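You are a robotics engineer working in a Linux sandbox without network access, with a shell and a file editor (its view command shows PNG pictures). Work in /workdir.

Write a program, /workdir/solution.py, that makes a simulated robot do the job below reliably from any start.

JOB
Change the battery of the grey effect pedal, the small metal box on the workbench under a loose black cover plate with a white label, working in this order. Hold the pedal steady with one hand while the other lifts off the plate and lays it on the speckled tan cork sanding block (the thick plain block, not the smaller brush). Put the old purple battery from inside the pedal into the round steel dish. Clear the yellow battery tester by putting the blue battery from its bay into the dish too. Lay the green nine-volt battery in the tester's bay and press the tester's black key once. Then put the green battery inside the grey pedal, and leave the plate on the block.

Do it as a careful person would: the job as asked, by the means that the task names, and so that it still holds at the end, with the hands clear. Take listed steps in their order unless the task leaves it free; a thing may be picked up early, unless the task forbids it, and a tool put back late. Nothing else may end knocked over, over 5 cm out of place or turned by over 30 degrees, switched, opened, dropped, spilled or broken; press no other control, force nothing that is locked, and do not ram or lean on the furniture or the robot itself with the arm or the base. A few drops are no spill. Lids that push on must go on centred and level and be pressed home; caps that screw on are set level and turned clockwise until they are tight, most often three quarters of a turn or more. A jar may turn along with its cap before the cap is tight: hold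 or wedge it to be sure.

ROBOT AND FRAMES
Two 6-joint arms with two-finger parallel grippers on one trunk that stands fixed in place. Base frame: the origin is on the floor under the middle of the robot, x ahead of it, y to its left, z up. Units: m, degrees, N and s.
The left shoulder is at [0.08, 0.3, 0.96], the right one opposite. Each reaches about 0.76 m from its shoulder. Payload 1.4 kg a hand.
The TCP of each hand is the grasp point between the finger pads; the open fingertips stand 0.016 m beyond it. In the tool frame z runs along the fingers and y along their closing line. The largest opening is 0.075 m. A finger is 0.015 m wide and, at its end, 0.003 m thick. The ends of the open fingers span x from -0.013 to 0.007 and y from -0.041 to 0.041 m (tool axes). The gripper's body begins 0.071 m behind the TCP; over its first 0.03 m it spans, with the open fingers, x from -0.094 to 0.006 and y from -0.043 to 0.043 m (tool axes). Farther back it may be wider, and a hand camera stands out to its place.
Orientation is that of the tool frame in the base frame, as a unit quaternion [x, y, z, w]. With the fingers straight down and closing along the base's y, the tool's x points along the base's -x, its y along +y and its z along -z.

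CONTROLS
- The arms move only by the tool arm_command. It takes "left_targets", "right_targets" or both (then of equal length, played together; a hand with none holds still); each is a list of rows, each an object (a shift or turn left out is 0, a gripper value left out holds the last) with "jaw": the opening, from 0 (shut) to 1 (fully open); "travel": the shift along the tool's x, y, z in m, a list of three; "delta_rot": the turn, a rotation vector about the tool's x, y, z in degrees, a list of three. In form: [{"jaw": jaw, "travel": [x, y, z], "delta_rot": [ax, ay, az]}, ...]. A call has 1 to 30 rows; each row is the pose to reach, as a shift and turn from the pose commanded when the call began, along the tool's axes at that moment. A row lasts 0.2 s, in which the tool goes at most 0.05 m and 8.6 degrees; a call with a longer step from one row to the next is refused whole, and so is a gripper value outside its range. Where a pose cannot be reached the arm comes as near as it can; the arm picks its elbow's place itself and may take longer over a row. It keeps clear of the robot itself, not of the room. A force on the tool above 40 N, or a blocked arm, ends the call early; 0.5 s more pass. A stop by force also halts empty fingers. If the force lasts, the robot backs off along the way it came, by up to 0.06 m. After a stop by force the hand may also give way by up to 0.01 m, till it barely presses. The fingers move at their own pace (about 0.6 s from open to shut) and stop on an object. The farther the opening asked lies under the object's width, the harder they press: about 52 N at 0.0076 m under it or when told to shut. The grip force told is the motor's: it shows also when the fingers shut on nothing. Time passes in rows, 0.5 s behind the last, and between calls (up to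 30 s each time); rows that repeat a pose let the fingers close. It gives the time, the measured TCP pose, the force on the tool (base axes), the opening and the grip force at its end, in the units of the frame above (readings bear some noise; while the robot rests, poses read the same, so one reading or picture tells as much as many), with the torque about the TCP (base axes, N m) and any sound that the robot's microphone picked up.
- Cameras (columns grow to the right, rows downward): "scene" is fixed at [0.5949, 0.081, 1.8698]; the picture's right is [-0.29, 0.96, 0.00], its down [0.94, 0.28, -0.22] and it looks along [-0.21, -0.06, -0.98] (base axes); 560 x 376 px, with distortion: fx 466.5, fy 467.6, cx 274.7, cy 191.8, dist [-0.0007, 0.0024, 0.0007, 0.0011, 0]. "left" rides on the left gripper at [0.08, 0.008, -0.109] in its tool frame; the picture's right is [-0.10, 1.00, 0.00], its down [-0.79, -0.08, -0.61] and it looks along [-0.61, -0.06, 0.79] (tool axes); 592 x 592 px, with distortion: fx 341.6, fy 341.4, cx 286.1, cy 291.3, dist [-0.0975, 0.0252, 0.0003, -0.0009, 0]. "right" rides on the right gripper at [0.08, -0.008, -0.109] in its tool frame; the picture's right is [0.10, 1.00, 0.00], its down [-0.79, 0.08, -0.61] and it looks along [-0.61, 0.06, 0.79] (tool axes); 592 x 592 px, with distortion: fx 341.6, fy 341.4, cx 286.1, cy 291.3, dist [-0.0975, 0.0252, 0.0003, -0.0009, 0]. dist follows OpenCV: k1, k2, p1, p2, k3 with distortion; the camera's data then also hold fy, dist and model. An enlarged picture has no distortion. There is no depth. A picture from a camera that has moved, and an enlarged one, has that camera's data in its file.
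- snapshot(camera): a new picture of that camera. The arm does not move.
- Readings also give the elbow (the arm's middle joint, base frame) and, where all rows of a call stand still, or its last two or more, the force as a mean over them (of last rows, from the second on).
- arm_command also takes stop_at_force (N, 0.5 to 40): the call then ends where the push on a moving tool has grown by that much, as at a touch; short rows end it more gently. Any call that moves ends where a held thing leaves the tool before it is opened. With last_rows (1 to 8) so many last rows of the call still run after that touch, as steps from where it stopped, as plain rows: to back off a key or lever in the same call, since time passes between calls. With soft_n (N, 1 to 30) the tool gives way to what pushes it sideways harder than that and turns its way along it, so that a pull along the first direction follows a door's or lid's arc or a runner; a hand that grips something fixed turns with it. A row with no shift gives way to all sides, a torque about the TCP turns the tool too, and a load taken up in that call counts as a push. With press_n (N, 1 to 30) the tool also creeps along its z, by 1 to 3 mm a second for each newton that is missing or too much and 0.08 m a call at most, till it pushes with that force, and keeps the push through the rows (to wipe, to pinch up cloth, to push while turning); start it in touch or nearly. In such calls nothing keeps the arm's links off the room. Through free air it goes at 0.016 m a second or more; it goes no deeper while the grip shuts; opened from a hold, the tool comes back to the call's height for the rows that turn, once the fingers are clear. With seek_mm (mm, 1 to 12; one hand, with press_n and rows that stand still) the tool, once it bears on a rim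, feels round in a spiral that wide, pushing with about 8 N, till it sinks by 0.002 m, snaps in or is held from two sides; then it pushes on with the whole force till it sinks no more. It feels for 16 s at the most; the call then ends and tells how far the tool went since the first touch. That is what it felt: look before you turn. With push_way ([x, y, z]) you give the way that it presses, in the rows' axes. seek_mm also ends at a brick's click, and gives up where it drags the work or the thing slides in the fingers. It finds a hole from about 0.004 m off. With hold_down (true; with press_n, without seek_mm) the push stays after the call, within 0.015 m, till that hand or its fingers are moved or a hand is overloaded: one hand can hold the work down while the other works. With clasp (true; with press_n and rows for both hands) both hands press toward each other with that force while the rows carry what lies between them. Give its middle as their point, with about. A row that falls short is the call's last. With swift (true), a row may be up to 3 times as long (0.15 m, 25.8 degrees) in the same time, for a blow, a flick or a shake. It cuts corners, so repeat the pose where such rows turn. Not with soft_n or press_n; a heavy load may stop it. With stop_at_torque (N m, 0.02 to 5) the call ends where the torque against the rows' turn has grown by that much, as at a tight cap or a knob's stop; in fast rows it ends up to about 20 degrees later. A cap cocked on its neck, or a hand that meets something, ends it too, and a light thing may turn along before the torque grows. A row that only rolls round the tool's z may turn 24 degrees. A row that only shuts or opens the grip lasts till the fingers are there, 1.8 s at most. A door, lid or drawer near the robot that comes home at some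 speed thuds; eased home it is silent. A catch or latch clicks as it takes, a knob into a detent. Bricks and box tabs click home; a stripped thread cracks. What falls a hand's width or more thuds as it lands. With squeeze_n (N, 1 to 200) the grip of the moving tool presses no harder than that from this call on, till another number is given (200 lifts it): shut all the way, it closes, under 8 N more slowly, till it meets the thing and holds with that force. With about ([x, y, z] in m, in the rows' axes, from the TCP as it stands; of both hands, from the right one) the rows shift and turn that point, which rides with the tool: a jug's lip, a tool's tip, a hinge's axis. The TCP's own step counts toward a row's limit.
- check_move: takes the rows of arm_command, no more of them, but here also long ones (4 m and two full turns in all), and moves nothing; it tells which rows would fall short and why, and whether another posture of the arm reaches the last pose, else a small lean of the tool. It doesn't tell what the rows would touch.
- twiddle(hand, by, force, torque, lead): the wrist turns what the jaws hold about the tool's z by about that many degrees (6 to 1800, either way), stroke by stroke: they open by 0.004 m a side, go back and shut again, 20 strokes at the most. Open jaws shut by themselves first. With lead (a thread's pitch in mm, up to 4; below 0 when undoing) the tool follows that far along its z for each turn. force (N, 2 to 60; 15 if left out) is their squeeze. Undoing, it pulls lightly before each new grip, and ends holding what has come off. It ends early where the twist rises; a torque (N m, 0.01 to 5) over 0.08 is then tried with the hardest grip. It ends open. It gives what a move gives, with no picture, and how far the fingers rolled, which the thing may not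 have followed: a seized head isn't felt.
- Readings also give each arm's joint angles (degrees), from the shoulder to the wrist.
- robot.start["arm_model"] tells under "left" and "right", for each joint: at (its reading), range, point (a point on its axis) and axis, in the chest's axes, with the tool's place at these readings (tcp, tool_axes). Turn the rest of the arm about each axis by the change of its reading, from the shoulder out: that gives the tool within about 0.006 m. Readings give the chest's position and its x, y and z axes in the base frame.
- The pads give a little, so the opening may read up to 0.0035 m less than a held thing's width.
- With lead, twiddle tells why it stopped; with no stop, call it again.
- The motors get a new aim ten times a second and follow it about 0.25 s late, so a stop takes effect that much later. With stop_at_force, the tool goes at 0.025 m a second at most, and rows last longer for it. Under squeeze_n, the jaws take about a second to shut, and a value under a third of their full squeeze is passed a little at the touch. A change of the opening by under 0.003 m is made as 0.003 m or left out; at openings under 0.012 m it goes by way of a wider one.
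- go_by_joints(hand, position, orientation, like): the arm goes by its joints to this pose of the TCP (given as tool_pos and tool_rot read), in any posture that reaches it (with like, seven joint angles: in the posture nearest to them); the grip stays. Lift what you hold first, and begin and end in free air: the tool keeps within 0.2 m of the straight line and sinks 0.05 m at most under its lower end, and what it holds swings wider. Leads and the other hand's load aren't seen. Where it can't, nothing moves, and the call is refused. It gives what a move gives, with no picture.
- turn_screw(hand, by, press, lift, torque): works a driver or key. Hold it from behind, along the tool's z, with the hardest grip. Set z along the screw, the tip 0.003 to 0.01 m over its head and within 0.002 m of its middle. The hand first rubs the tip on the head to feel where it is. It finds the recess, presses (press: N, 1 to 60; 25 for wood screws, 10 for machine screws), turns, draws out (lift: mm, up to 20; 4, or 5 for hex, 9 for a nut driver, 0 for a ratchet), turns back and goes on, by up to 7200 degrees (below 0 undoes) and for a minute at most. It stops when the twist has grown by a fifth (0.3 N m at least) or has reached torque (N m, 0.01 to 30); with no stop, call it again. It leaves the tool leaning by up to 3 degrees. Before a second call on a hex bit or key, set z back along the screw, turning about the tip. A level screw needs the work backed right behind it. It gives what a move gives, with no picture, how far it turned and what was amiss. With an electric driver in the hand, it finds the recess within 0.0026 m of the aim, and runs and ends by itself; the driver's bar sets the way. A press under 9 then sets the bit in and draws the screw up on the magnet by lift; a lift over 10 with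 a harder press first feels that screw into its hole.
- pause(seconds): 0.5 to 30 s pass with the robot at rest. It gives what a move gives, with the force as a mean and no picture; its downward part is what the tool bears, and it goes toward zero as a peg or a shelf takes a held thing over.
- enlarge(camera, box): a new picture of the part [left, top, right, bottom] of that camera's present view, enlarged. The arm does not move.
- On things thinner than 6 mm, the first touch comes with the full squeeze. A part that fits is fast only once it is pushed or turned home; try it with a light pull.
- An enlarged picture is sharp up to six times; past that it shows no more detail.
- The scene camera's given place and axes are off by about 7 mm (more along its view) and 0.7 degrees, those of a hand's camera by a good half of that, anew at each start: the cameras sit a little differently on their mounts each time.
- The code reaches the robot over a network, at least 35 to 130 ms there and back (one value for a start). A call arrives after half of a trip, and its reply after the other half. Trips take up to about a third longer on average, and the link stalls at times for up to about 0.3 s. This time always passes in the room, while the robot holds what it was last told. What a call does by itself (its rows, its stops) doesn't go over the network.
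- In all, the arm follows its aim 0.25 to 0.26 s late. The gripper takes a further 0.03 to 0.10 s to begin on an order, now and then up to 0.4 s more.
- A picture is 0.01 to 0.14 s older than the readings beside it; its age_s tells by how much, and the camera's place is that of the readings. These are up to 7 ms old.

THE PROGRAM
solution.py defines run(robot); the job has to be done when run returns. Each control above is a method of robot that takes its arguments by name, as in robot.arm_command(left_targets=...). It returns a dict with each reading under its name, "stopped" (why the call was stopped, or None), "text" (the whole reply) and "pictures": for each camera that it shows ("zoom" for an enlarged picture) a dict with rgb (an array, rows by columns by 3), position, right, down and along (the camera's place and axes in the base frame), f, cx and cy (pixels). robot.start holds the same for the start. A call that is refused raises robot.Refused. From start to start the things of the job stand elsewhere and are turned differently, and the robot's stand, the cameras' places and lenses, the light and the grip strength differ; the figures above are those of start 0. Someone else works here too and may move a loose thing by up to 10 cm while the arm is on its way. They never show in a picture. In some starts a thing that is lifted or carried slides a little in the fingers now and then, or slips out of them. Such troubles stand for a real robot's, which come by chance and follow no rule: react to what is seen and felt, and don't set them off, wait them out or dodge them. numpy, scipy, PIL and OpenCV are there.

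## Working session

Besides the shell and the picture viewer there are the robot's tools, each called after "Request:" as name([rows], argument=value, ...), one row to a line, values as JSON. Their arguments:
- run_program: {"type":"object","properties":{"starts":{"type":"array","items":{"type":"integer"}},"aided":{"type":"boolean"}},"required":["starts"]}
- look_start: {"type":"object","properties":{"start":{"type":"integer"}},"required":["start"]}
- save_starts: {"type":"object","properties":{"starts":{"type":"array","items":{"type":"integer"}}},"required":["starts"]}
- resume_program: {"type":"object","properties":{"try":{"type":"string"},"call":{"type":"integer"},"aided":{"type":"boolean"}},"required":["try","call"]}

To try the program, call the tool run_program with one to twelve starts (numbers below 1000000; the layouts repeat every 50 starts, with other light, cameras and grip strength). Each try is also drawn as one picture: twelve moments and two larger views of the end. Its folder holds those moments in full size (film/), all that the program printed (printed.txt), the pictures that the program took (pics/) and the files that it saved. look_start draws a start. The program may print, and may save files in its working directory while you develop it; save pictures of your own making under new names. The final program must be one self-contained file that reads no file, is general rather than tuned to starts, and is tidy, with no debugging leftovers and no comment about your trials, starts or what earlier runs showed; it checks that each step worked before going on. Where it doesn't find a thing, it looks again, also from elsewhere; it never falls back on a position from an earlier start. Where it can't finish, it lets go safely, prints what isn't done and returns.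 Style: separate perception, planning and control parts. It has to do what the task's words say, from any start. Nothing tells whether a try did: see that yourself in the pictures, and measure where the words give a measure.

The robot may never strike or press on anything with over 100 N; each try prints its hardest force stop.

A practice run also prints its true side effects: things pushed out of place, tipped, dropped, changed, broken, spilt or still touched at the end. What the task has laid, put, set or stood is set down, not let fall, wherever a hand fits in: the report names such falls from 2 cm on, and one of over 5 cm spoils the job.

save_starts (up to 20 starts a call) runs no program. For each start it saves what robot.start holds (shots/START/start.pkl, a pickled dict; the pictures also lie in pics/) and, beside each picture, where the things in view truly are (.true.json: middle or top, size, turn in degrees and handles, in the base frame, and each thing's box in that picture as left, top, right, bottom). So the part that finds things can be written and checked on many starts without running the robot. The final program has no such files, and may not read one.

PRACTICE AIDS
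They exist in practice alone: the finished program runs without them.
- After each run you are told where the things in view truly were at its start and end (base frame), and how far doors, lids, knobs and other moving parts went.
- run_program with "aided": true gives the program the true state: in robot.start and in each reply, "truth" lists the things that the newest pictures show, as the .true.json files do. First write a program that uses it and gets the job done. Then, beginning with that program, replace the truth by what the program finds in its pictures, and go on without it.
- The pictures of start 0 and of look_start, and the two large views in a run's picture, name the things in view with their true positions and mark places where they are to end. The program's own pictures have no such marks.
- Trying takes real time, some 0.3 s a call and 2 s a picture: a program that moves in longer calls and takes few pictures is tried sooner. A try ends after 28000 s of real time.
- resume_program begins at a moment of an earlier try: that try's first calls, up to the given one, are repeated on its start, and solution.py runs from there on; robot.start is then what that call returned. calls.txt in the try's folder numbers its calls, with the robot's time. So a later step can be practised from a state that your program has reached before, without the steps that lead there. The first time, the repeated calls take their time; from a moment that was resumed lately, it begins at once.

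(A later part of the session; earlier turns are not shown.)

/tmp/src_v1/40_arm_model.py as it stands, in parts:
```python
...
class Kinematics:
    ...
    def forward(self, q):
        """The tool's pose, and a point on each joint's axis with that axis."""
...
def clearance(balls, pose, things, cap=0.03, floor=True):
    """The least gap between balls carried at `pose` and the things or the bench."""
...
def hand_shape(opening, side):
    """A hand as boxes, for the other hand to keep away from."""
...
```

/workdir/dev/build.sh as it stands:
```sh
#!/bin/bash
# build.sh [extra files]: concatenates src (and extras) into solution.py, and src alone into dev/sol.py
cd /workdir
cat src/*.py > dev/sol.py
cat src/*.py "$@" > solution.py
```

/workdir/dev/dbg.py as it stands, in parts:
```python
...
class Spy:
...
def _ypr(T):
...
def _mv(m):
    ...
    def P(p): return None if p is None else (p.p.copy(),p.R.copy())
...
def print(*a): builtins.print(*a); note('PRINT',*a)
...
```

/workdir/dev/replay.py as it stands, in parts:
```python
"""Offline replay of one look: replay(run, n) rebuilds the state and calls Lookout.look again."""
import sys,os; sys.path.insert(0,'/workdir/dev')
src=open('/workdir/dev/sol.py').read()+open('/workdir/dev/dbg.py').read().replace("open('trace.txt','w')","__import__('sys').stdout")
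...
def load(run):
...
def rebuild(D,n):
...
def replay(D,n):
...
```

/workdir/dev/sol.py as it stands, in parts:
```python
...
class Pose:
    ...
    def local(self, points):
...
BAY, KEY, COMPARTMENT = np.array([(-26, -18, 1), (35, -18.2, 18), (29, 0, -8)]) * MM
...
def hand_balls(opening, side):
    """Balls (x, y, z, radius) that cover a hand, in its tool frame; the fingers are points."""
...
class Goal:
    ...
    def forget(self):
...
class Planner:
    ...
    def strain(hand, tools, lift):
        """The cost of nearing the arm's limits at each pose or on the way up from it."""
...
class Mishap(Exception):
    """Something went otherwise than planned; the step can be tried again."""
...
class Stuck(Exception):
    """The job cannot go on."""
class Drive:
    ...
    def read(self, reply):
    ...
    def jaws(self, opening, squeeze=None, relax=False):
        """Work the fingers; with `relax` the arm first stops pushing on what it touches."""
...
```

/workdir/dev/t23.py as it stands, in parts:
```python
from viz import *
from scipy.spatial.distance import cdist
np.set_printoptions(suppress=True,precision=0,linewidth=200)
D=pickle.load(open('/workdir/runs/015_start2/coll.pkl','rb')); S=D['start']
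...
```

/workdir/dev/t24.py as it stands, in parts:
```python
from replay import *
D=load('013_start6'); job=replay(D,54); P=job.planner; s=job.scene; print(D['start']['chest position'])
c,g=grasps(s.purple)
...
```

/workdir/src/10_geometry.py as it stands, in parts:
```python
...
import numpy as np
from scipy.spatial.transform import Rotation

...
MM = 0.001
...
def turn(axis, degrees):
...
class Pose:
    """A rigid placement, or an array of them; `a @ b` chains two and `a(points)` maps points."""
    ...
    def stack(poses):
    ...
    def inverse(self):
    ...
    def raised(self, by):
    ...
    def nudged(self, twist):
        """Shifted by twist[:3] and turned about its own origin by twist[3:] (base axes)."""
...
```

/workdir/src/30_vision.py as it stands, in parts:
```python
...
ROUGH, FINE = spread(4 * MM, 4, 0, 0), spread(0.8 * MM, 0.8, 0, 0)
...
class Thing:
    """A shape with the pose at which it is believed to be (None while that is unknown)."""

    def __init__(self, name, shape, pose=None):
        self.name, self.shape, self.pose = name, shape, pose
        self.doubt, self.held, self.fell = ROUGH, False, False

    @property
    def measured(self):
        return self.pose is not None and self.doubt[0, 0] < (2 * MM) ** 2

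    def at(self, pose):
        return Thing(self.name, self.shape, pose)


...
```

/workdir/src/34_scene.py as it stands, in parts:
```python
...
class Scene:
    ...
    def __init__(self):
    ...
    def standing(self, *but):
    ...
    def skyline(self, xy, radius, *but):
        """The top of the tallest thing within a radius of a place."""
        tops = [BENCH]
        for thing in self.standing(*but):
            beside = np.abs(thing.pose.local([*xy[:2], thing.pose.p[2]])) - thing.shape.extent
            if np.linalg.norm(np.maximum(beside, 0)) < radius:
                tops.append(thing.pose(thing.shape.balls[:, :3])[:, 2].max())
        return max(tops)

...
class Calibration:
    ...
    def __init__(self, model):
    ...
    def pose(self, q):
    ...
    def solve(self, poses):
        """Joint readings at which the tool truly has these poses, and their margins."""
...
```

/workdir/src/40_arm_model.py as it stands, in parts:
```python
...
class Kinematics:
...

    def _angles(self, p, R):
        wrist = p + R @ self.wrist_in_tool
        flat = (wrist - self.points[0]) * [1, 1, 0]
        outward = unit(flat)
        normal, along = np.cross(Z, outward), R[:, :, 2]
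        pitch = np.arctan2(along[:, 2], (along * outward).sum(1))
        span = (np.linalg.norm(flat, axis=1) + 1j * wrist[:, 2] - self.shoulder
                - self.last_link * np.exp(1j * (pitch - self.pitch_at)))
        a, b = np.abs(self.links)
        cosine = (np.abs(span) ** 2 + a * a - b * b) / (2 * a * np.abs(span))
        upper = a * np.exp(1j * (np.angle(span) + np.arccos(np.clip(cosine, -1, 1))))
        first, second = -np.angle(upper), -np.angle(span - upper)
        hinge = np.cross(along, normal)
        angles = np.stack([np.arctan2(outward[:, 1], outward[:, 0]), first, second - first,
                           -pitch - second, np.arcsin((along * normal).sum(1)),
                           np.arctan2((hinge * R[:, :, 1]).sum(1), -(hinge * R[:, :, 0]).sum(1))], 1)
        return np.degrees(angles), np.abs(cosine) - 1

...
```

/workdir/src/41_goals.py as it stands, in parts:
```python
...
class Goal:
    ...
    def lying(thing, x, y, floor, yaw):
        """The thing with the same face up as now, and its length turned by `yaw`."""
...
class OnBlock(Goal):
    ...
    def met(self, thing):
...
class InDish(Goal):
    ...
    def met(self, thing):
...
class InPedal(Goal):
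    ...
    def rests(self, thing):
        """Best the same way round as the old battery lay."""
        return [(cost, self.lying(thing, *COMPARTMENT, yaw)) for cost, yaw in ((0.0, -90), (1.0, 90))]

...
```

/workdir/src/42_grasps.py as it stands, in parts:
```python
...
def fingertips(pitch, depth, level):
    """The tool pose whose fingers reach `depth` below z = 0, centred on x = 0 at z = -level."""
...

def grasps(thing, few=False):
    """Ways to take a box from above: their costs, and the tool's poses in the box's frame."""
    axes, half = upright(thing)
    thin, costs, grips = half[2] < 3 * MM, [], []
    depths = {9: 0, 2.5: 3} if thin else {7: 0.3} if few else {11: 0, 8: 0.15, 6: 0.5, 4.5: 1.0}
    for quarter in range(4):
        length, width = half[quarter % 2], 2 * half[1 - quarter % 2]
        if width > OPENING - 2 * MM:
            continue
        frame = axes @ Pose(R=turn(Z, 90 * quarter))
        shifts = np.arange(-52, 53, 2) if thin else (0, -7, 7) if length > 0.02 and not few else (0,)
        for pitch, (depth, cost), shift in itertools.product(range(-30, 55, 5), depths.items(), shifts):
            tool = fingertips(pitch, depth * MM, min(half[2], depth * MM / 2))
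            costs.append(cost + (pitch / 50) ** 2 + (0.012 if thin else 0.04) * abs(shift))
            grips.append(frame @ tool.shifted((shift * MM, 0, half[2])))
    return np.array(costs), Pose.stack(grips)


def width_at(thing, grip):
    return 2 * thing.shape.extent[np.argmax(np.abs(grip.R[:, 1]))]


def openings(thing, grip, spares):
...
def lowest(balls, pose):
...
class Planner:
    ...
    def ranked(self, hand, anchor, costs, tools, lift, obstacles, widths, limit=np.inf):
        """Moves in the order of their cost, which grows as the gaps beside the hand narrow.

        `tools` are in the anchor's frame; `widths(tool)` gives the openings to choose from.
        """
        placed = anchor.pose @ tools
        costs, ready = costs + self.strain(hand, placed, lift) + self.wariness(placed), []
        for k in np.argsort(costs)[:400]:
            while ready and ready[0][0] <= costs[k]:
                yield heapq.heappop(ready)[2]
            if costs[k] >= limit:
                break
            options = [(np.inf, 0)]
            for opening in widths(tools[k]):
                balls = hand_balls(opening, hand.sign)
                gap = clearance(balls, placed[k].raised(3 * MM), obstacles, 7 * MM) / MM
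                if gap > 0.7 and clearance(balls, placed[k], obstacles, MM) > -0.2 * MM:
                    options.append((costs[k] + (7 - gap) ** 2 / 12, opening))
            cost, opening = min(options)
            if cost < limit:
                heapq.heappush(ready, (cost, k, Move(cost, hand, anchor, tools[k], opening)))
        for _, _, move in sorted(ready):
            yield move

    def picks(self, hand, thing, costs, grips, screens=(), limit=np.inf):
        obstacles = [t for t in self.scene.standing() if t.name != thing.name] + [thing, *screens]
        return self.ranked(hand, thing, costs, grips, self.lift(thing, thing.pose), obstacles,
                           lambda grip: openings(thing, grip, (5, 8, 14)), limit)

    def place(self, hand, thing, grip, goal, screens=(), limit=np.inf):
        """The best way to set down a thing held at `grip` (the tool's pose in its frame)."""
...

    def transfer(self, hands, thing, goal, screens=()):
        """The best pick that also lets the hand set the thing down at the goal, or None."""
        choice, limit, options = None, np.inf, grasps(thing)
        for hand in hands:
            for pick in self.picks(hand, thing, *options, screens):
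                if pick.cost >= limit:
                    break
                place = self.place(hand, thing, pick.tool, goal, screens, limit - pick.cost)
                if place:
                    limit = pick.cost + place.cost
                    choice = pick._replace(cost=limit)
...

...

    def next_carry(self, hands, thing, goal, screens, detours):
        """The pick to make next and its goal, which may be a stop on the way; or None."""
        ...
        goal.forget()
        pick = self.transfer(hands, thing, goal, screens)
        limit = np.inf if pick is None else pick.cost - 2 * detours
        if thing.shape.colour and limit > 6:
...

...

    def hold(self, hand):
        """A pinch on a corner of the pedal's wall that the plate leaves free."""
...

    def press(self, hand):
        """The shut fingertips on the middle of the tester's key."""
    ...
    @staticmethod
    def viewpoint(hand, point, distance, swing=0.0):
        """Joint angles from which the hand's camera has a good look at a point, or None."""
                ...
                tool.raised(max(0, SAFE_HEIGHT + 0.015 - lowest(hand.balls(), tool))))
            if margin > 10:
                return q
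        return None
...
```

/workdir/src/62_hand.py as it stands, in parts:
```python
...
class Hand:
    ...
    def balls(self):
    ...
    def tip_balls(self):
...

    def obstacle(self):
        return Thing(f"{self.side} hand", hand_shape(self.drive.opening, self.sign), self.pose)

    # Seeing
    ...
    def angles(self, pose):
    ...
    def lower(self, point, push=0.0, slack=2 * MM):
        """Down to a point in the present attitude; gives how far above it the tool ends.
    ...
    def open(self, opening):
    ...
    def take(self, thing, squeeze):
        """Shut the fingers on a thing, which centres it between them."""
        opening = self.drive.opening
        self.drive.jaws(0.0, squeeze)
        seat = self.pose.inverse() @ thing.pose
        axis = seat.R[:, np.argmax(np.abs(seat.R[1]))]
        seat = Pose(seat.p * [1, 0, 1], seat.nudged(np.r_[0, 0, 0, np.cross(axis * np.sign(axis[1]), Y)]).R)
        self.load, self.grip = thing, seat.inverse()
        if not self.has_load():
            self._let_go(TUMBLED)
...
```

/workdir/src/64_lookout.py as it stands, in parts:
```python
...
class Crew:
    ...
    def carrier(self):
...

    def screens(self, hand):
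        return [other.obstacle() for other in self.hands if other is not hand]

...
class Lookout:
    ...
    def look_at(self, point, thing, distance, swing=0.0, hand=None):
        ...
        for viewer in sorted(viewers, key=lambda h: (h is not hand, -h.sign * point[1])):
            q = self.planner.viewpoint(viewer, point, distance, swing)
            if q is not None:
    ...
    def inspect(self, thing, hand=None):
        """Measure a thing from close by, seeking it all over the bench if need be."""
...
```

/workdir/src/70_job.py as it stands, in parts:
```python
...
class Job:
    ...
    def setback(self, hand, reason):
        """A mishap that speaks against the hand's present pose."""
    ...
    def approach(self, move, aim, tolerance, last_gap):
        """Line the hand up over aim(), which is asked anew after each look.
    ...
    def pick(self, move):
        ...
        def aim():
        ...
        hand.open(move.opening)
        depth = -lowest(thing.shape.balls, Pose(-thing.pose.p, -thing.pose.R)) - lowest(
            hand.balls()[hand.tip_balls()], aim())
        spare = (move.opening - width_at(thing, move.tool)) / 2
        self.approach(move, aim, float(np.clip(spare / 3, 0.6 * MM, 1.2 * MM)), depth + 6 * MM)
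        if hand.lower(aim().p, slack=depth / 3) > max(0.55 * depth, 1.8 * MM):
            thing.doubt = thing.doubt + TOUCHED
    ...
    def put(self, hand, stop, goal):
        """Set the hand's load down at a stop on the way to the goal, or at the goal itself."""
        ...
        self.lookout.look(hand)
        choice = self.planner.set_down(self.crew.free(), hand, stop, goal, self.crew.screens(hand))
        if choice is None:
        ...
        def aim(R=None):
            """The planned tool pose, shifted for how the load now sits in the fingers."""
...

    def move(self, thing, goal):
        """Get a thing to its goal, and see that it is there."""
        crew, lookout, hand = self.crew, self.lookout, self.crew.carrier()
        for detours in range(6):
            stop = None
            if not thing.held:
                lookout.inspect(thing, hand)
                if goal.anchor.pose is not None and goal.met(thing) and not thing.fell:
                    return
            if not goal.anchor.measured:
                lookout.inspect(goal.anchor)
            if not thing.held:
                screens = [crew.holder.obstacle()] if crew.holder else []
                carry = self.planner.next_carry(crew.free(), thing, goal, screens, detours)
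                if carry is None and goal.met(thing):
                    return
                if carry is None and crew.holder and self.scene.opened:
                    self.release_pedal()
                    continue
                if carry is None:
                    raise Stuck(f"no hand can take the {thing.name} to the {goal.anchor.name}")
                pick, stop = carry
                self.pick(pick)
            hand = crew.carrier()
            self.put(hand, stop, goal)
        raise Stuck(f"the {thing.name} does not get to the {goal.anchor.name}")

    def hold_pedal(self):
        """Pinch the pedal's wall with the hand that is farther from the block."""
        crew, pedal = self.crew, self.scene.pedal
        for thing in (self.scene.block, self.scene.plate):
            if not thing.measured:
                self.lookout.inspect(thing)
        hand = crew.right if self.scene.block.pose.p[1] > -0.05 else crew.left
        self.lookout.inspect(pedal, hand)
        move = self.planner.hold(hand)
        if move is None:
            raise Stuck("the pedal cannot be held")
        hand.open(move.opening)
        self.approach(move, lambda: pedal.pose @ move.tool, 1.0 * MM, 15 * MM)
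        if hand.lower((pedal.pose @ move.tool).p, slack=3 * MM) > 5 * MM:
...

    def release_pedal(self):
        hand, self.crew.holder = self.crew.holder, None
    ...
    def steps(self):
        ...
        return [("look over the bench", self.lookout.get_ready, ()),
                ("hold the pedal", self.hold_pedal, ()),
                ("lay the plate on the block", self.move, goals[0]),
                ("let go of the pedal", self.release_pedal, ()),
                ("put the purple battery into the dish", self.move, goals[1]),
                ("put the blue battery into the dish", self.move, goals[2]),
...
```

```bash
cd /workdir; python3 - <<'E'
import re
def sub(f,a,b,n=1):
    s=open(f).read(); assert s.count(a)>=1,(f,a); open(f,'w').write(s.replace(a,b) if n==0 else s.replace(a,b,n))
sub('src/10_geometry.py',"from scipy.spatial.transform import Rotation","from scipy.spatial.distance import cdist\nfrom scipy.spatial.transform import Rotation")
sub('src/30_vision.py','''    def __init__(self, name, shape, pose=None):
        self.name, self.shape, self.pose = name, shape, pose
''','''    def __init__(self, name, shape, pose=None, spine=None):
        self.name, self.shape, self.pose, self.spine = name, shape, pose, spine
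''')
sub('src/30_vision.py','''    """A shape with the pose at which it is believed to be (None while that is unknown)."""
''','''    """A shape with the pose at which it is believed to be (None while that is unknown).

    A hand also has a `spine`, the middle line of its arm.
    """
''')
sub('src/40_arm_model.py','''    def _angles(self, p, R):''','''    def spine(self, q):
        """Points along the middle of the arm from the elbow to the wrist, and of the hand."""
        tool, points, _ = self.forward(q)
        wrist = tool(self.wrist_in_tool)
        return (np.vstack([np.linspace(points[2], points[3], 12), np.linspace(points[3], wrist, 4)]),
                np.linspace(wrist, tool([-0.015, 0, -0.06]), 6))

    def jostling(self, q, obstacles):
        """The cost of coming near the other arm, which the robot would not allow."""
        others = [thing.spine for thing in obstacles if thing.spine]
        if not others:
            return 0.0
        arm, hand = self.spine(q)
        gap = min(min(cdist(np.vstack([arm, hand]), a).min(), cdist(arm, h).min()) for a, h in others)
        return (max(0.0, 0.17 - gap) / 0.015) ** 2 if gap > 0.138 else np.inf

    def _angles(self, p, R):''')
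G='src/42_grasps.py'
sub(G,'''def grasps(thing, few=False):
    """Ways to take a box from above: their costs, and the tool's poses in the box's frame."""''','''def grasps(thing, skews=(0,), few=False):
    """Ways to take a box from above: their costs, and the tool's poses in the box's frame."""''')
sub(G,'''    for quarter in range(4):
        length''','''    for quarter, skew in itertools.product(range(4), skews):
        length''')
sub(G,"turn(Z, 90 * quarter))","turn(Z, 90 * quarter + skew))")
sub(G,"range(-30, 55, 5), depths.items(), shifts):","range(-30, 60, 5), depths.items(), shifts):")
sub(G,"costs.append(cost + (pitch / 50) ** 2 + (0.012 if thin else 0.04) * abs(shift))","costs.append(cost + (pitch / 50) ** 2 + abs(skew) / 12\n                         + (0.012 if thin else 0.04) * abs(shift))")
sub(G,'''def width_at(thing, grip):''','''def seated(grip):
    """A grip once the shutting fingers have centred the thing and turned it square to them."""
    seat = grip.inverse()
    axis = seat.R[:, np.argmax(np.abs(seat.R[1]))]
    square = Rotation.align_vectors([Y], [axis * np.sign(axis[1])])[0].as_matrix()
    return Pose(seat.p * [1, 0, 1], square @ seat.R).inverse()


def width_at(thing, grip):''')
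sub(G,'''            cost, opening = min(options)
            if cost < limit:
''','''            cost, opening = min(options)
            if cost < limit and any(thing.spine for thing in obstacles):
                way = Pose.stack([placed[k].raised(z) for z in (0, lift + 0.02)])
                cost += max(hand.drive.model.jostling(q, obstacles) for q in hand.calibration.solve(way)[0])
            if cost < limit:
''')
sub(G,"openings(thing, grip, (5, 8, 14))","openings(thing, grip, (5, 9, 14, 20))")
sub(G,'''        choice, limit, options = None, np.inf, grasps(thing)
''','''        choice, limit, options = None, np.inf, grasps(thing, self.skews(thing))
''')
sub(G,"place = self.place(hand, thing, pick.tool, goal, screens, limit - pick.cost)","place = self.place(hand, thing, seated(pick.tool), goal, screens, limit - pick.cost)")
sub(G,'''    def picks(self, hand''','''    def skews(self, thing):
        """The angles by which a battery has room to turn as the fingers shut on it."""
        others = self.scene.standing(thing)

        def has_room(angle):
            turned = Pose(thing.pose.p, turn(Z, angle) @ thing.pose.R).raised(3 * MM)
            return clearance(thing.shape.balls, turned, others, floor=False) > 1.5 * MM
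        return [0] + [angle for angle in (-20, -10, 10, 20) if thing.shape.colour and has_room(angle)]

    def picks(self, hand''')
s=open(G).read(); a=s.index("    def hold(self, hand):"); b=s.index("    def press(self")
s=s[:a]+'''    def hold(self, hand, pick):
        """A pinch on the pedal's wall that leaves the other hand room for its pick."""
        spots = [((56.2 * sx, 32.2 * sy), math.degrees(math.atan2(sy, sx)) + skew, (skew / 20) ** 2)
                 for sx, sy, skew in itertools.product((1, -1), (1, -1), (-24, -16, -8, 0, 8, 16, 24))]
        spots += [((59.5 * sx, y), skew, 0.3 + (skew / 10) ** 2)
                  for sx, y, skew in itertools.product((1, -1), range(-16, 17, 8), (-10, 0, 10))]
        costs, tools = [], []
        for (xy, heading, cost), way, pitch, depth in itertools.product(
                spots, (90, -90), range(10, 60, 5), (9, 7)):
            costs.append(cost + (pitch / 60) ** 2 + (9 - depth) / 4)
            tools.append(Pose(np.array([*xy, 24]) * MM, turn(Z, heading + way))
                         @ fingertips(pitch, depth * MM, 0.0))
        other = [pick.hand.obstacle((pick.anchor.pose @ pick.tool).raised(z), pick.opening) for z in (0, 0.05)]
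        return next(self.ranked(hand, self.scene.pedal, np.array(costs), Pose.stack(tools), 0.02,
                                self.scene.standing() + other, lambda _: (0.018, 0.022, 0.026)), None)

'''+s[b:]
open(G,'w').write(s)
sub(G,"def viewpoint(hand, point, distance, swing=0.0):","def viewpoint(hand, point, distance, swing=0.0, screens=()):")
sub(G,"            if margin > 10:\n","            if margin > 10 and hand.drive.model.jostling(q, screens) < 2:\n")
sub('src/41_goals.py','''        return [(cost, self.lying(thing, *COMPARTMENT, yaw)) for cost, yaw in ((0.0, -90), (1.0, 90))]''',
'''        return [(cost + abs(skew) / 10, self.lying(thing, *COMPARTMENT, yaw + skew))
                for cost, yaw in ((0.0, -90), (1.0, 90)) for skew in (0, -10, 10, -20, 20)]''')
H='src/62_hand.py'
sub(H,'''    def obstacle(self):
        return Thing(f"{self.side} hand", hand_shape(self.drive.opening, self.sign), self.pose)
''','''    def obstacle(self, pose=None, opening=None):
        """This hand as a thing to keep away from, as it is or as it will be."""
        q = self.drive.q if pose is None else self.calibration.solve(pose)[0]
        return Thing(f"{self.side} hand", hand_shape(opening or self.drive.opening, self.sign),
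                     self.calibration.pose(q), self.drive.model.spine(q))
''')
sub(H,'''        seat = self.pose.inverse() @ thing.pose
        axis = seat.R[:, np.argmax(np.abs(seat.R[1]))]
        seat = Pose(seat.p * [1, 0, 1], seat.nudged(np.r_[0, 0, 0, np.cross(axis * np.sign(axis[1]), Y)]).R)
        self.load, self.grip = thing, seat.inverse()
''','''        self.load, self.grip = thing, seated(thing.pose.inverse() @ self.pose)
''')
sub(H,'"""Shut the fingers on a thing, which centres it between them."""','"""Shut the fingers on a thing."""')
L='src/64_lookout.py'
sub(L,'''    def screens(self, hand):
''','''    def fixed(self):
        """The hand that stays where it is, as an obstacle."""
        return [self.holder.obstacle()] if self.holder else []

    def screens(self, hand):
''')
sub(L,"self.planner.viewpoint(viewer, point, distance, swing)","self.planner.viewpoint(viewer, point, distance, swing, self.crew.fixed())")
J='src/70_job.py'
sub(J,'''        depth = -lowest(thing.shape.balls, Pose(-thing.pose.p, -thing.pose.R)) - lowest(
            hand.balls()[hand.tip_balls()], aim())
''','''        depth = thing.top - lowest(hand.balls()[hand.tip_balls()], aim())
''')
sub(J,"if hand.lower(aim().p, slack=depth / 3) > max","if hand.lower(aim().p, max(0.0, 7.5 * MM - depth), depth / 3) > max")
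sub('src/30_vision.py','''    def at(self, pose):''','''    @property
    def top(self):
        return self.pose(self.shape.balls[:, :3])[:, 2].max()

    def at(self, pose):''')
sub('src/34_scene.py',"tops.append(thing.pose(thing.shape.balls[:, :3])[:, 2].max())","tops.append(thing.top)")
sub(J,"stop, goal, self.crew.screens(hand))","stop, goal, self.crew.fixed())")
s=open(J).read(); a=s.index("    def move(self, thing, goal):"); b=s.index("    def release_pedal")
s=s[:a]+'''    def move(self, thing, goal):
        """Get a thing to its goal, and see that it is there."""
        crew, lookout, hand = self.crew, self.lookout, self.crew.carrier()
        for detours in range(6):
            stop = None
            if not thing.held:
                self.release_pedal()
                lookout.inspect(thing, hand)
                if goal.anchor.pose is not None and goal.met(thing) and not thing.fell:
                    return
            if not goal.anchor.measured:
                lookout.inspect(goal.anchor)
            if not thing.held:
                carry = self.planner.next_carry(crew.hands, thing, goal, detours)
                if carry is None and goal.met(thing):
                    return
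                if carry is None:
                    raise Stuck(f"no hand can take the {thing.name} to the {goal.anchor.name}")
                pick, stop = carry
                if thing is self.scene.plate:
                    self.hold_pedal(pick)
                    pick = self.planner.transfer([pick.hand], thing, stop, crew.fixed()) or pick
                self.pick(pick)
            hand = crew.carrier()
            self.put(hand, stop, goal)
        raise Stuck(f"the {thing.name} does not get to the {goal.anchor.name}")

    def hold_pedal(self, pick):
        """Pinch the pedal's wall with the hand that is not to make this pick."""
        crew, pedal = self.crew, self.scene.pedal
        hand = crew.left if pick.hand is crew.right else crew.right
        self.lookout.inspect(pedal, hand)
        move = self.planner.hold(hand, pick)
        if move is None and self.scene.opened:
            return
        if move is None:
            self.planner.setbacks.append(pick.anchor.pose @ pick.tool)
            raise Mishap("there is no room to hold the pedal")
        hand.open(move.opening)
        self.approach(move, lambda: pedal.pose @ move.tool, 1.0 * MM, 15 * MM)
        if hand.lower((pedal.pose @ move.tool).p, slack=2.5 * MM) > 4 * MM:
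            raise self.setback(hand, "the fingers do not get round the pedal's wall")
        hand.drive.jaws(0.0, 12)
        for thing in (pedal, self.scene.plate):
            thing.doubt = thing.doubt + ROUGH
        if not 1.0 * MM < hand.drive.opening < move.opening - 2 * MM:
            hand.open(move.opening)
            raise self.setback(hand, "the fingers missed the pedal's wall")
        crew.holder, self.hold_opening = hand, move.opening

'''+s[b:]
s=s.replace('''                ("hold the pedal", self.hold_pedal, ()),
                ("lay the plate on the block", self.move, goals[0]),
                ("let go of the pedal", self.release_pedal, ()),
''','''                ("hold the pedal and lay its plate on the block", self.move, goals[0]),
''')
open(J,'w').write(s)
sub(G,"def next_carry(self, hands, thing, goal, screens, detours):","def next_carry(self, hands, thing, goal, detours):")
sub(G,"pick = self.transfer(hands, thing, goal, screens)\n","pick = self.transfer(hands, thing, goal)\n")
E
dev/build.sh dev/dbg.py; grep -n "jaw=0.0" runs/013_start[0-9]*/trace.txt | awk -F: '!s[$1]++' | cut -c1-150; cd dev; cat > t25.py <<'E'
from replay import *
import replay as rp,time
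for st in (1,2,3,4,5,6):
    D=load(f'013_start{st}'); ns=[l['n'] for l in D['looks'] if 'n' in l and not l['opened'] and all(t[1] is not None for t in l['things'][:5])]
    job,L,by=rebuild(D,ns[3]); P=job.planner; s=job.scene; g=OnBlock(s,s.block); t=time.time()
    pick,stop=P.next_carry(job.crew.hands,s.plate,g,0); t1=time.time()
    hand=job.crew.left if pick.hand is job.crew.right else job.crew.right
    h=P.hold(hand,pick); builtins.print(st,s.pedal.pose.p*1e3,'hold',rp._mv(h),'%.1f'%(time.time()-t1)); t1=time.time()
    if h:
        ob=[hand.obstacle(s.pedal.pose@h.tool,0.004)]
        p2=P.transfer([pick.hand],s.plate,g,ob); builtins.print('    then',rp._mv(p2),'%.1f'%(time.time()-t1),[round(pick.hand.drive.model.jostling(pick.hand.angles((s.plate.pose@p2.tool).raised(z)),ob),1) for z in (0,.03,.06,.09)])
E
python3 t25.py; python3 - <<'E'
import sys; sys.path.insert(0,'/workdir/dev')
from replay import *
import replay as rp
D=load('013_start6'); job=replay(D,54); P=job.planner; s=job.scene
P.next_carry(job.crew.hands,s.purple,InDish(s,s.dish),0); builtins.print(P.skews(s.purple),P.skews(s.blue),P.skews(s.green))
E
```

```text
runs/013_start1/trace.txt:30:   #25 t=48 right rows=1 jaw=0.0 [578.2 -14.4 924.8] w=9.7 g=19 F= [-0.5  0.1  0.3]
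runs/013_start2/trace.txt:25:   #21 t=48 right rows=1 jaw=0.0 [521.6 -56.7 931.8] w=13.4 g=13 F= [1.1 0.9 3. ]
runs/013_start3/trace.txt:43:   #35 t=52 right rows=1 jaw=0.0 [571.3  -0.7 945.3] w=12.9 g=11 F= [5.8 3.  0.4]
runs/013_start4/trace.txt:25:   #21 t=40 right rows=1 jaw=0.0 [ 572.9 -101.3  936.6] w=14.1 g=16 F= [-7.  -2.2  0.6]
runs/013_start5/trace.txt:25:   #21 t=44 right rows=1 jaw=0.0 [ 525.4 -110.   929.6] w=14.0 g=10 F= [-1.6  1.1  0.2]
runs/013_start6/trace.txt:28:   #23 t=44 right rows=1 jaw=0.0 [572.   -5.  946.3] w=13.9 g=14 F= [-0.9 -0.2 -0.3]
 plan 0.2s ('left plate cost 3.21 at [455.6  31.7 939.3] yaw 0 pitch 20 roll 0 open 75', '->', 'block', '')
1 [527.8  25.8 904. ] hold None 0.1
 plan 0.2s ('left plate cost 3.23 at [405.5 -21.1 939.3] yaw -1 pitch 20 roll 0 open 75', '->', 'block', '')
2 [477.5 -28.  904. ] hold right pedal cost 0.99 at [537.1 -50.  934.3] yaw 90 pitch 50 roll 0 open 18 0.1
  look #54 left 1.4s corr [ 1.1  1.7 -1.8 -0.2  0.2 -0.1] ped 0.94/229 e[18.4  7.8  0. ]0 | tes 0.87/236 e[18.6 10.8  0. ]0 | dis 0.98/90 e[16.2  8.6 -0. ] | pur 0.79/50 e[19.2  6.7  0.5]1 | blu 0.91/24 e[20.3 11.8  0.5]177 | gre 0.94/32 e[16.9  8.8  0.5]-180
 plan 0.6s ('left purple battery cost 3.45 at [564.9  40.  920.9] yaw -70 pitch 45 roll 0 open 40', '->', 'dish', '')
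[0, -20, -10, 10, 20] [0] [0, -20, -10, 10, 20]Traceback (most recent call last):
  File "/workdir/dev/t25.py", line 11, in <module>
    p2=P.transfer([pick.hand],s.plate,g,ob); builtins.print('    then',rp._mv(p2),'%.1f'%(time.time()-t1),[round(pick.hand.drive.model.jostling(pick.hand.angles((s.plate.pose@p2.tool).raised(z)),ob),1) for z in (0,.03,.06,.09)])
                                                                                                                                                ~~~~~~~~~~~~~~~~^^^^^^^^^^^^^^^^^^^^^^^^^^^^^^^^^^
  File "<string>", line 1709, in angles
replay.Mishap: the left arm does not reach there
```

```bash
cd /workdir/dev; sed -i 's/pick.hand.angles((s.plate.pose@p2.tool).raised(z))/pick.hand.calibration.solve((s.plate.pose@p2.tool).raised(z))[0]/' t25.py; python3 t25.py; cat > t26.py <<'E'
from replay import *
import replay as rp,time
D=load(f'013_start1'); ns=[l['n'] for l in D['looks'] if 'n' in l and not l['opened'] and all(t[1] is not None for t in l['things'][:5])]
job,L,by=rebuild(D,ns[3]); P=job.planner; s=job.scene; g=OnBlock(s,s.block)
pick,stop=P.next_carry(job.crew.hands,s.plate,g,0); hand=job.crew.right
def ranked(hand, anchor, costs, tools, lift, obstacles, widths, limit=np.inf):
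    placed=anchor.pose@tools; c=costs+P.strain(hand,placed,lift); builtins.print(np.isfinite(c).sum(),len(c)); out=[]
    for k in np.argsort(c)[:np.isfinite(c).sum()]:
        gaps=[max(clearance(hand_balls(o,hand.sign),placed[k].raised(3*MM),[t],7*MM) for o in widths(0))*1e3 for t in obstacles]
        j=hand.drive.model.jostling(hand.calibration.solve(placed[k])[0],obstacles)
        out.append((min(gaps),j,c[k],rp._ypr(placed[k]),anchor.pose.local(placed[k].p)*1e3,obstacles[int(np.argmin(gaps))].name))
    for o in [o for o in out if o[1]<np.inf][:40]: builtins.print('%.1f %.1f %.1f'%o[:3],*o[3:])
    return iter(())
P.ranked=ranked; P.hold(hand,pick)
E
python3 t26.py
```

```text
 plan 0.3s ('left plate cost 3.21 at [455.6  31.7 939.3] yaw 0 pitch 20 roll 0 open 75', '->', 'block', '')
1 [527.8  25.8 904. ] hold None 0.2
 plan 0.3s ('left plate cost 3.23 at [405.5 -21.1 939.3] yaw -1 pitch 20 roll 0 open 75', '->', 'block', '')
2 [477.5 -28.  904. ] hold right pedal cost 0.99 at [537.1 -50.  934.3] yaw 90 pitch 50 roll 0 open 18 0.1
    then left plate cost 3.23 at [405.5 -21.1 939.3] yaw -1 pitch 20 roll 0 open 75 0.2 [0.0, 0.0, 0.0, np.float64(0.0)]
 plan 0.3s ('left plate cost 3.60 at [456.5  41.5 939.2] yaw -1 pitch 25 roll 0 open 75', '->', 'block', '')
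3 [525.3  34.8 904. ] hold right pedal cost 4.11 at [583.6  12.1 935.5] yaw 80 pitch 55 roll 0 open 18 0.3
    then left plate cost 3.60 at [456.5  41.5 939.2] yaw -1 pitch 25 roll 0 open 75 0.2 [0.0, 0.0, 0.0, np.float64(0.0)]
 plan 0.5s ('right plate cost 3.23 at [448.8 -58.7 939.3] yaw -1 pitch 20 roll 0 open 75', '->', 'block', '')
4 [522.2 -65.8 904. ] hold None 0.2
 plan 0.3s ('left plate cost 3.33 at [385.9 -57.8 939.2] yaw -1 pitch 25 roll 0 open 75', '->', 'block', '')
5 [457.7 -65.1 904. ] hold right pedal cost 1.18 at [517.1 -87.4 933.5] yaw 90 pitch 55 roll 0 open 18 0.2
    then left plate cost 3.33 at [385.9 -57.8 939.2] yaw -1 pitch 25 roll 0 open 75 0.2 [0.0, 0.0, 0.0, 0.0]
 plan 0.4s ('right plate cost 3.41 at [464.5  44.8 939.1] yaw 0 pitch 30 roll 0 open 75', '->', 'block', '')
6 [537.8  39.  904. ] hold left pedal cost 3.89 at [590.2  77.8 936.3] yaw -60 pitch 50 roll -0 open 22 0.3
    then right plate cost 4.16 at [453.2  44.7 937.9] yaw 0 pitch 45 roll 0 open 75 0.6 [0.0, 0.0, 0.0, np.float64(0.2)]
 plan 0.3s ('left plate cost 3.21 at [455.6  31.7 939.3] yaw 0 pitch 20 roll 0 open 75', '->', 'block', '')
284 2320
-16.9 4.4 0.7 yaw 46 pitch 50 roll 0 [ 51.7 -36.7  30.3] left hand
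-16.0 3.7 0.8 yaw 46 pitch 55 roll 0 [ 51.9 -36.5  29.5] left hand
-15.1 1.5 0.9 yaw 54 pitch 50 roll 0 [ 52.3 -37.3  30.3] left hand
-13.9 0.9 1.0 yaw 54 pitch 55 roll 0 [ 52.5 -37.1  29.5] left hand
-10.4 2.2 1.1 yaw 54 pitch 45 roll 0 [ 52.4 -37.2  30.9] left hand
-37.0 4.3 1.1 yaw 91 pitch 55 roll 0 [-59.5 -14.1  29.5] left hand
-31.8 2.4 1.1 yaw 91 pitch 55 roll 0 [-59.5 -22.1  29.5] left hand
-16.7 4.3 1.2 yaw 46 pitch 50 roll 0 [ 51.4 -37.   32.3] left hand
-12.1 0.2 1.3 yaw 62 pitch 50 roll 0 [ 53.1 -37.8  30.3] left hand
-16.8 3.6 1.3 yaw 46 pitch 55 roll 0 [ 51.4 -37.   31.5] left hand
-15.0 1.4 1.4 yaw 54 pitch 50 roll 0 [ 52.1 -37.7  32.3] left hand
-9.2 0.0 1.5 yaw 62 pitch 55 roll 0 [ 53.2 -37.5  29.5] left hand
-16.0 0.8 1.5 yaw 54 pitch 55 roll 0 [ 52.1 -37.7  31.5] left hand
-10.0 2.2 1.6 yaw 54 pitch 45 roll 0 [ 52.2 -37.6  32.9] left hand
-35.1 4.1 1.6 yaw 91 pitch 55 roll 0 [-59.5 -14.8  31.5] left hand
-31.2 2.3 1.6 yaw 91 pitch 55 roll 0 [-59.5 -22.8  31.5] left hand
-11.9 0.2 1.8 yaw 62 pitch 50 roll 0 [ 52.9 -38.2  32.3] left hand
-9.5 0.0 2.0 yaw 62 pitch 55 roll 0 [ 52.9 -38.2  31.5] left hand
-35.8 3.8 2.0 yaw 101 pitch 50 roll 0 [-58.4 -22.3  30.3] left hand
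-32.4 1.6 2.1 yaw 101 pitch 55 roll 0 [-58.4 -22.   29.5] left hand
-34.8 3.1 2.1 yaw 101 pitch 55 roll 0 [-58.4 -14.   29.5] left hand
-32.3 3.6 2.1 yaw 81 pitch 55 roll 0 [-60.6 -22.   29.5] left hand
-4.1 0.0 2.3 yaw 70 pitch 55 roll 0 [ 54.  -37.9  29.5] left hand
-34.6 3.7 2.5 yaw 101 pitch 50 roll 0 [-58.3 -22.7  32.3] left hand
-31.7 1.5 2.6 yaw 101 pitch 55 roll 0 [-58.3 -22.7  31.5] left hand
-31.6 3.4 2.6 yaw 81 pitch 55 roll 0 [-60.7 -22.7  31.5] left hand
-36.7 2.9 2.6 yaw 101 pitch 55 roll 0 [-58.3 -14.7  31.5] left hand
-4.4 0.0 2.8 yaw 70 pitch 55 roll 0 [ 53.8 -38.6  31.5] left hand
-5.4 0.0 3.2 yaw 70 pitch 50 roll 0 [ 53.9 -38.2  30.3] left hand
-5.1 0.0 3.8 yaw 70 pitch 50 roll 0 [ 53.7 -38.6  32.3] left hand
```

```bash
cd /workdir; python3 - <<'E'
def sub(f,a,b,n=1):
    s=open(f).read(); assert s.count(a)>=1,(f,a); open(f,'w').write(s.replace(a,b) if n==0 else s.replace(a,b,n))
G='src/42_grasps.py'; J='src/70_job.py'
sub(G,'''    def transfer(self, hands, thing, goal, screens=()):
        """The best pick that also lets the hand set the thing down at the goal, or None."""
        choice, limit, options = None, np.inf, grasps(thing, self.skews(thing))
        for hand in hands:
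            for pick in self.picks(hand, thing, *options, screens):
''','''    def transfer(self, hands, thing, goal, screens=(), least_lean=0):
        """The best pick that also lets the hand set the thing down at the goal, or None."""
        choice, limit, (costs, grips) = None, np.inf, grasps(thing, self.skews(thing))
        costs[-(thing.pose @ grips).R[:, 2, 2] > math.cos(math.radians(least_lean))] = np.inf
        for hand in hands:
            for pick in self.picks(hand, thing, costs, grips, screens):
''')
sub(G,'''    def press(self, hand):''','''    def hold_and_pick(self, hands, goal):
        """The best pair of a hold on the pedal and a pick of the plate, or None."""
        plate, pairs = self.scene.plate, []
        goal.forget()
        for (hand, holder), least_lean in itertools.product(itertools.permutations(hands), (0, 28, 38, 48)):
            draft = self.transfer([hand], plate, goal, least_lean=least_lean)
            hold = draft and self.hold(holder, draft)
            pick = hold and self.transfer([hand], plate, goal,
                                          [holder.obstacle(hold.anchor.pose @ hold.tool, 0.01)])
            if pick:
                pairs.append((hold, pick))
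        return min(pairs, key=lambda pair: pair[0].cost + pair[1].cost, default=None)

    def press(self, hand):''')
sub(J,'''            if not thing.held:
                carry = self.planner.next_carry(crew.hands, thing, goal, detours)
''','''            if thing is self.scene.plate and not thing.held:
                self.lift_plate(goal)
            if not thing.held:
                carry = self.planner.next_carry(crew.hands, thing, goal, detours)
''')
sub(J,'''                if thing is self.scene.plate:
                    self.hold_pedal(pick)
                    pick = self.planner.transfer([pick.hand], thing, stop, crew.fixed()) or pick
''','')
s=open(J).read(); a=s.index("    def hold_pedal(self, pick):"); b=s.index("        hand.open(move.opening)\n        self.approach(move, lambda: pedal")
s=s[:a]+'''    def lift_plate(self, goal):
        """Hold the pedal and take the plate. Once that is off, it may be taken without a hold."""
        if not self.scene.pedal.measured:
            self.lookout.inspect(self.scene.pedal)
        pair = self.planner.hold_and_pick(self.crew.hands, goal)
        if pair:
            self.hold_pedal(pair[0])
            self.pick(pair[1])
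        elif not self.scene.opened:
            raise Stuck("the pedal cannot be held while its plate is lifted")

    def hold_pedal(self, move):
        crew, hand, pedal = self.crew, move.hand, move.anchor
        self.lookout.inspect(pedal, hand)
'''+s[b:]
open(J,'w').write(s)
E
dev/build.sh dev/dbg.py; cd dev; cat > t25.py <<'E'
from replay import *
import replay as rp,time
for st in (1,2,3,4,5,6):
    D=load(f'013_start{st}'); ns=[l['n'] for l in D['looks'] if 'n' in l and not l['opened'] and all(t[1] is not None for t in l['things'][:5])]
    job,L,by=rebuild(D,ns[3]); P=job.planner; s=job.scene; g=OnBlock(s,s.block); t=time.time()
    r=P.hold_and_pick(job.crew.hands,g); builtins.print(st,s.pedal.pose.p*1e3,'%.1f'%(time.time()-t),*['\n    '+rp._mv(m) for m in r or []])
E
python3 t25.py; cat t16.py | head -40
```

```text
1 [527.8  25.8 904. ] 5.3 
    right pedal cost 1.42 at [579.9 -10.3 934.9] yaw 46 pitch 45 roll 0 open 22 
    left plate cost 3.95 at [443.2  31.7 938.4] yaw 0 pitch 40 roll 0 open 75
2 [477.5 -28.  904. ] 9.8 
    right pedal cost 0.99 at [537.1 -50.  934.3] yaw 90 pitch 50 roll 0 open 18 
    left plate cost 3.23 at [405.5 -21.1 939.3] yaw -1 pitch 20 roll 0 open 75
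3 [525.3  34.8 904. ] 7.6 
    right pedal cost 2.04 at [577.9  -2.2 935.4] yaw 53 pitch 40 roll 0 open 22 
    left plate cost 4.54 at [444.5  41.6 937.9] yaw -1 pitch 45 roll 0 open 75
4 [522.2 -65.8 904. ] 6.6 
    left pedal cost 3.45 at [574.9 -27.4 936.3] yaw -61 pitch 50 roll 0 open 22 
    right plate cost 4.17 at [438.2 -58.6 937.9] yaw -1 pitch 45 roll 0 open 75
5 [457.7 -65.1 904. ] 14.9 
    right pedal cost 1.14 at [517.1 -87.7 934.3] yaw 90 pitch 50 roll 0 open 18 
    left plate cost 3.36 at [385.9 -57.8 939.2] yaw -1 pitch 25 roll 0 open 75
6 [537.8  39.  904. ] 7.6 
    left pedal cost 2.24 at [589.5  77.2 936.9] yaw -52 pitch 45 roll 0 open 22 
    right plate cost 4.46 at [453.1  44.7 937.3] yaw 0 pitch 50 roll 0 open 75
from viz import *
np.set_printoptions(suppress=True,precision=2,linewidth=200)
for i in range(40):
    S=pickle.load(open(f'/workdir/shots/{i}/start.pkl','rb')); T=truth0(i); v=View(S['pictures']['scene']); g=v.balance()
    f=Fit(v,spread(7*MM,.7),[(T[n],spread(0,0)) for n in('plate','tester','block','dish','blue','green')]).search()
    o=[]
    for n in('blue','green'):
        pts=np.array([(x,y,8.5) for x in np.arange(-20,19,2) for y in range(-10,11,2)])*MM
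        px=v.project(T[n].pose(pts),f.camera); c=v.sample(v.rgb,px[None]); h=cv2.cvtColor(c,cv2.COLOR_RGB2HSV)[0]
        k=h[:,1]>np.percentile(h[:,1],40)
        sp=Overhead(v,f.camera,T[n].pose.p[2]+.0085).spots(T[n].shape)
        ok=[np.hypot(*(np.array(s[1:3])-T[n].pose.p[:2]))<.01 for s in sp]
        o.append(f"{n[0]} H{np.median(h[k,0]):.0f} S{100*np.median(h[k,1]):.0f} q{f.quality(T[n]):.2f} c{f.colouring(T[n]):.2f} spot {max([s[0] for s,k in zip(sp,ok) if k],default=0):.2f}/{max([s[0] for s,k in zip(sp,ok) if not k],default=0):.2f}")
    print(i,g,' | '.join(o),' '.join(f'{f.quality(T[n]):.2f}' for n in('plate','tester','block','dish')))
```

```bash
cd /workdir; python3 - <<'E'
def sub(f,a,b,n=1):
    s=open(f).read(); assert s.count(a)>=1,(f,a); open(f,'w').write(s.replace(a,b) if n==0 else s.replace(a,b,n))
G='src/42_grasps.py'; J='src/70_job.py'
s=open(G).read(); a=s.index("    def hold_and_pick("); b=s.index("    def press(self")
s=s[:a]+'''    def hold_and_pick(self, hands, goal):
        """The best pair of a hold on the pedal and a pick of the plate, or None."""
        plate, choice, limit = self.scene.plate, None, np.inf
        goal.forget()
        for hand, holder in itertools.permutations(hands):
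            crossing = 1.5 * (hand.sign * goal.anchor.pose.p[1] < 0)
            for least_lean in (0, 28, 38, 48):
                draft = self.transfer([hand], plate, goal, least_lean=least_lean)
                if draft is None or crossing + draft.cost + 1 > limit:
                    break
                hold = self.hold(holder, draft)
                pick = hold and self.transfer([hand], plate, goal,
                                              [holder.obstacle(hold.anchor.pose @ hold.tool, 0.01)])
                if pick and crossing + hold.cost + pick.cost < limit:
                    choice, limit = (hold, pick), crossing + hold.cost + pick.cost
        return choice

'''+s[b:]
open(G,'w').write(s)
sub(G,"{9: 0, 2.5: 3} if thin","{9: 0, 7: 0.3, 2.5: 3} if thin")
E
dev/build.sh dev/dbg.py; cd dev; python3 t25.py
```

```text
1 [527.8  25.8 904. ] 2.2 
    right pedal cost 2.02 at [580.3 -11.3 936.3] yaw 54 pitch 50 roll 0 open 22 
    left plate cost 3.56 at [446.4  31.7 939.1] yaw 0 pitch 30 roll 0 open 75
2 [477.5 -28.  904. ] 1.0 
    right pedal cost 0.99 at [537.1 -50.  934.3] yaw 90 pitch 50 roll 0 open 18 
    left plate cost 3.23 at [405.5 -21.1 939.3] yaw -1 pitch 20 roll 0 open 75
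3 [525.3  34.8 904. ] 8.9 
    right pedal cost 2.81 at [578.2  -3.3 936.9] yaw 61 pitch 45 roll 0 open 26 
    left plate cost 4.06 at [452.6  41.6 938.4] yaw -1 pitch 40 roll 0 open 75
4 [522.2 -65.8 904. ] 6.5 
    right pedal cost 2.39 at [ 574.4 -103.2  936.3] yaw 53 pitch 50 roll 0 open 22 
    left plate cost 6.72 at [440.2 -58.6 937.3] yaw -1 pitch 50 roll 0 open 75
5 [457.7 -65.1 904. ] 1.9 
    right pedal cost 1.14 at [517.1 -87.7 934.3] yaw 90 pitch 50 roll 0 open 18 
    left plate cost 3.36 at [385.9 -57.8 939.2] yaw -1 pitch 25 roll 0 open 75
6 [537.8  39.  904. ] 6.7 
    right pedal cost 2.66 at [590.8   2.5 933.5] yaw 54 pitch 55 roll 0 open 22 
    left plate cost 4.31 at [455.1  44.7 939.2] yaw 0 pitch 25 roll 0 open 75
```

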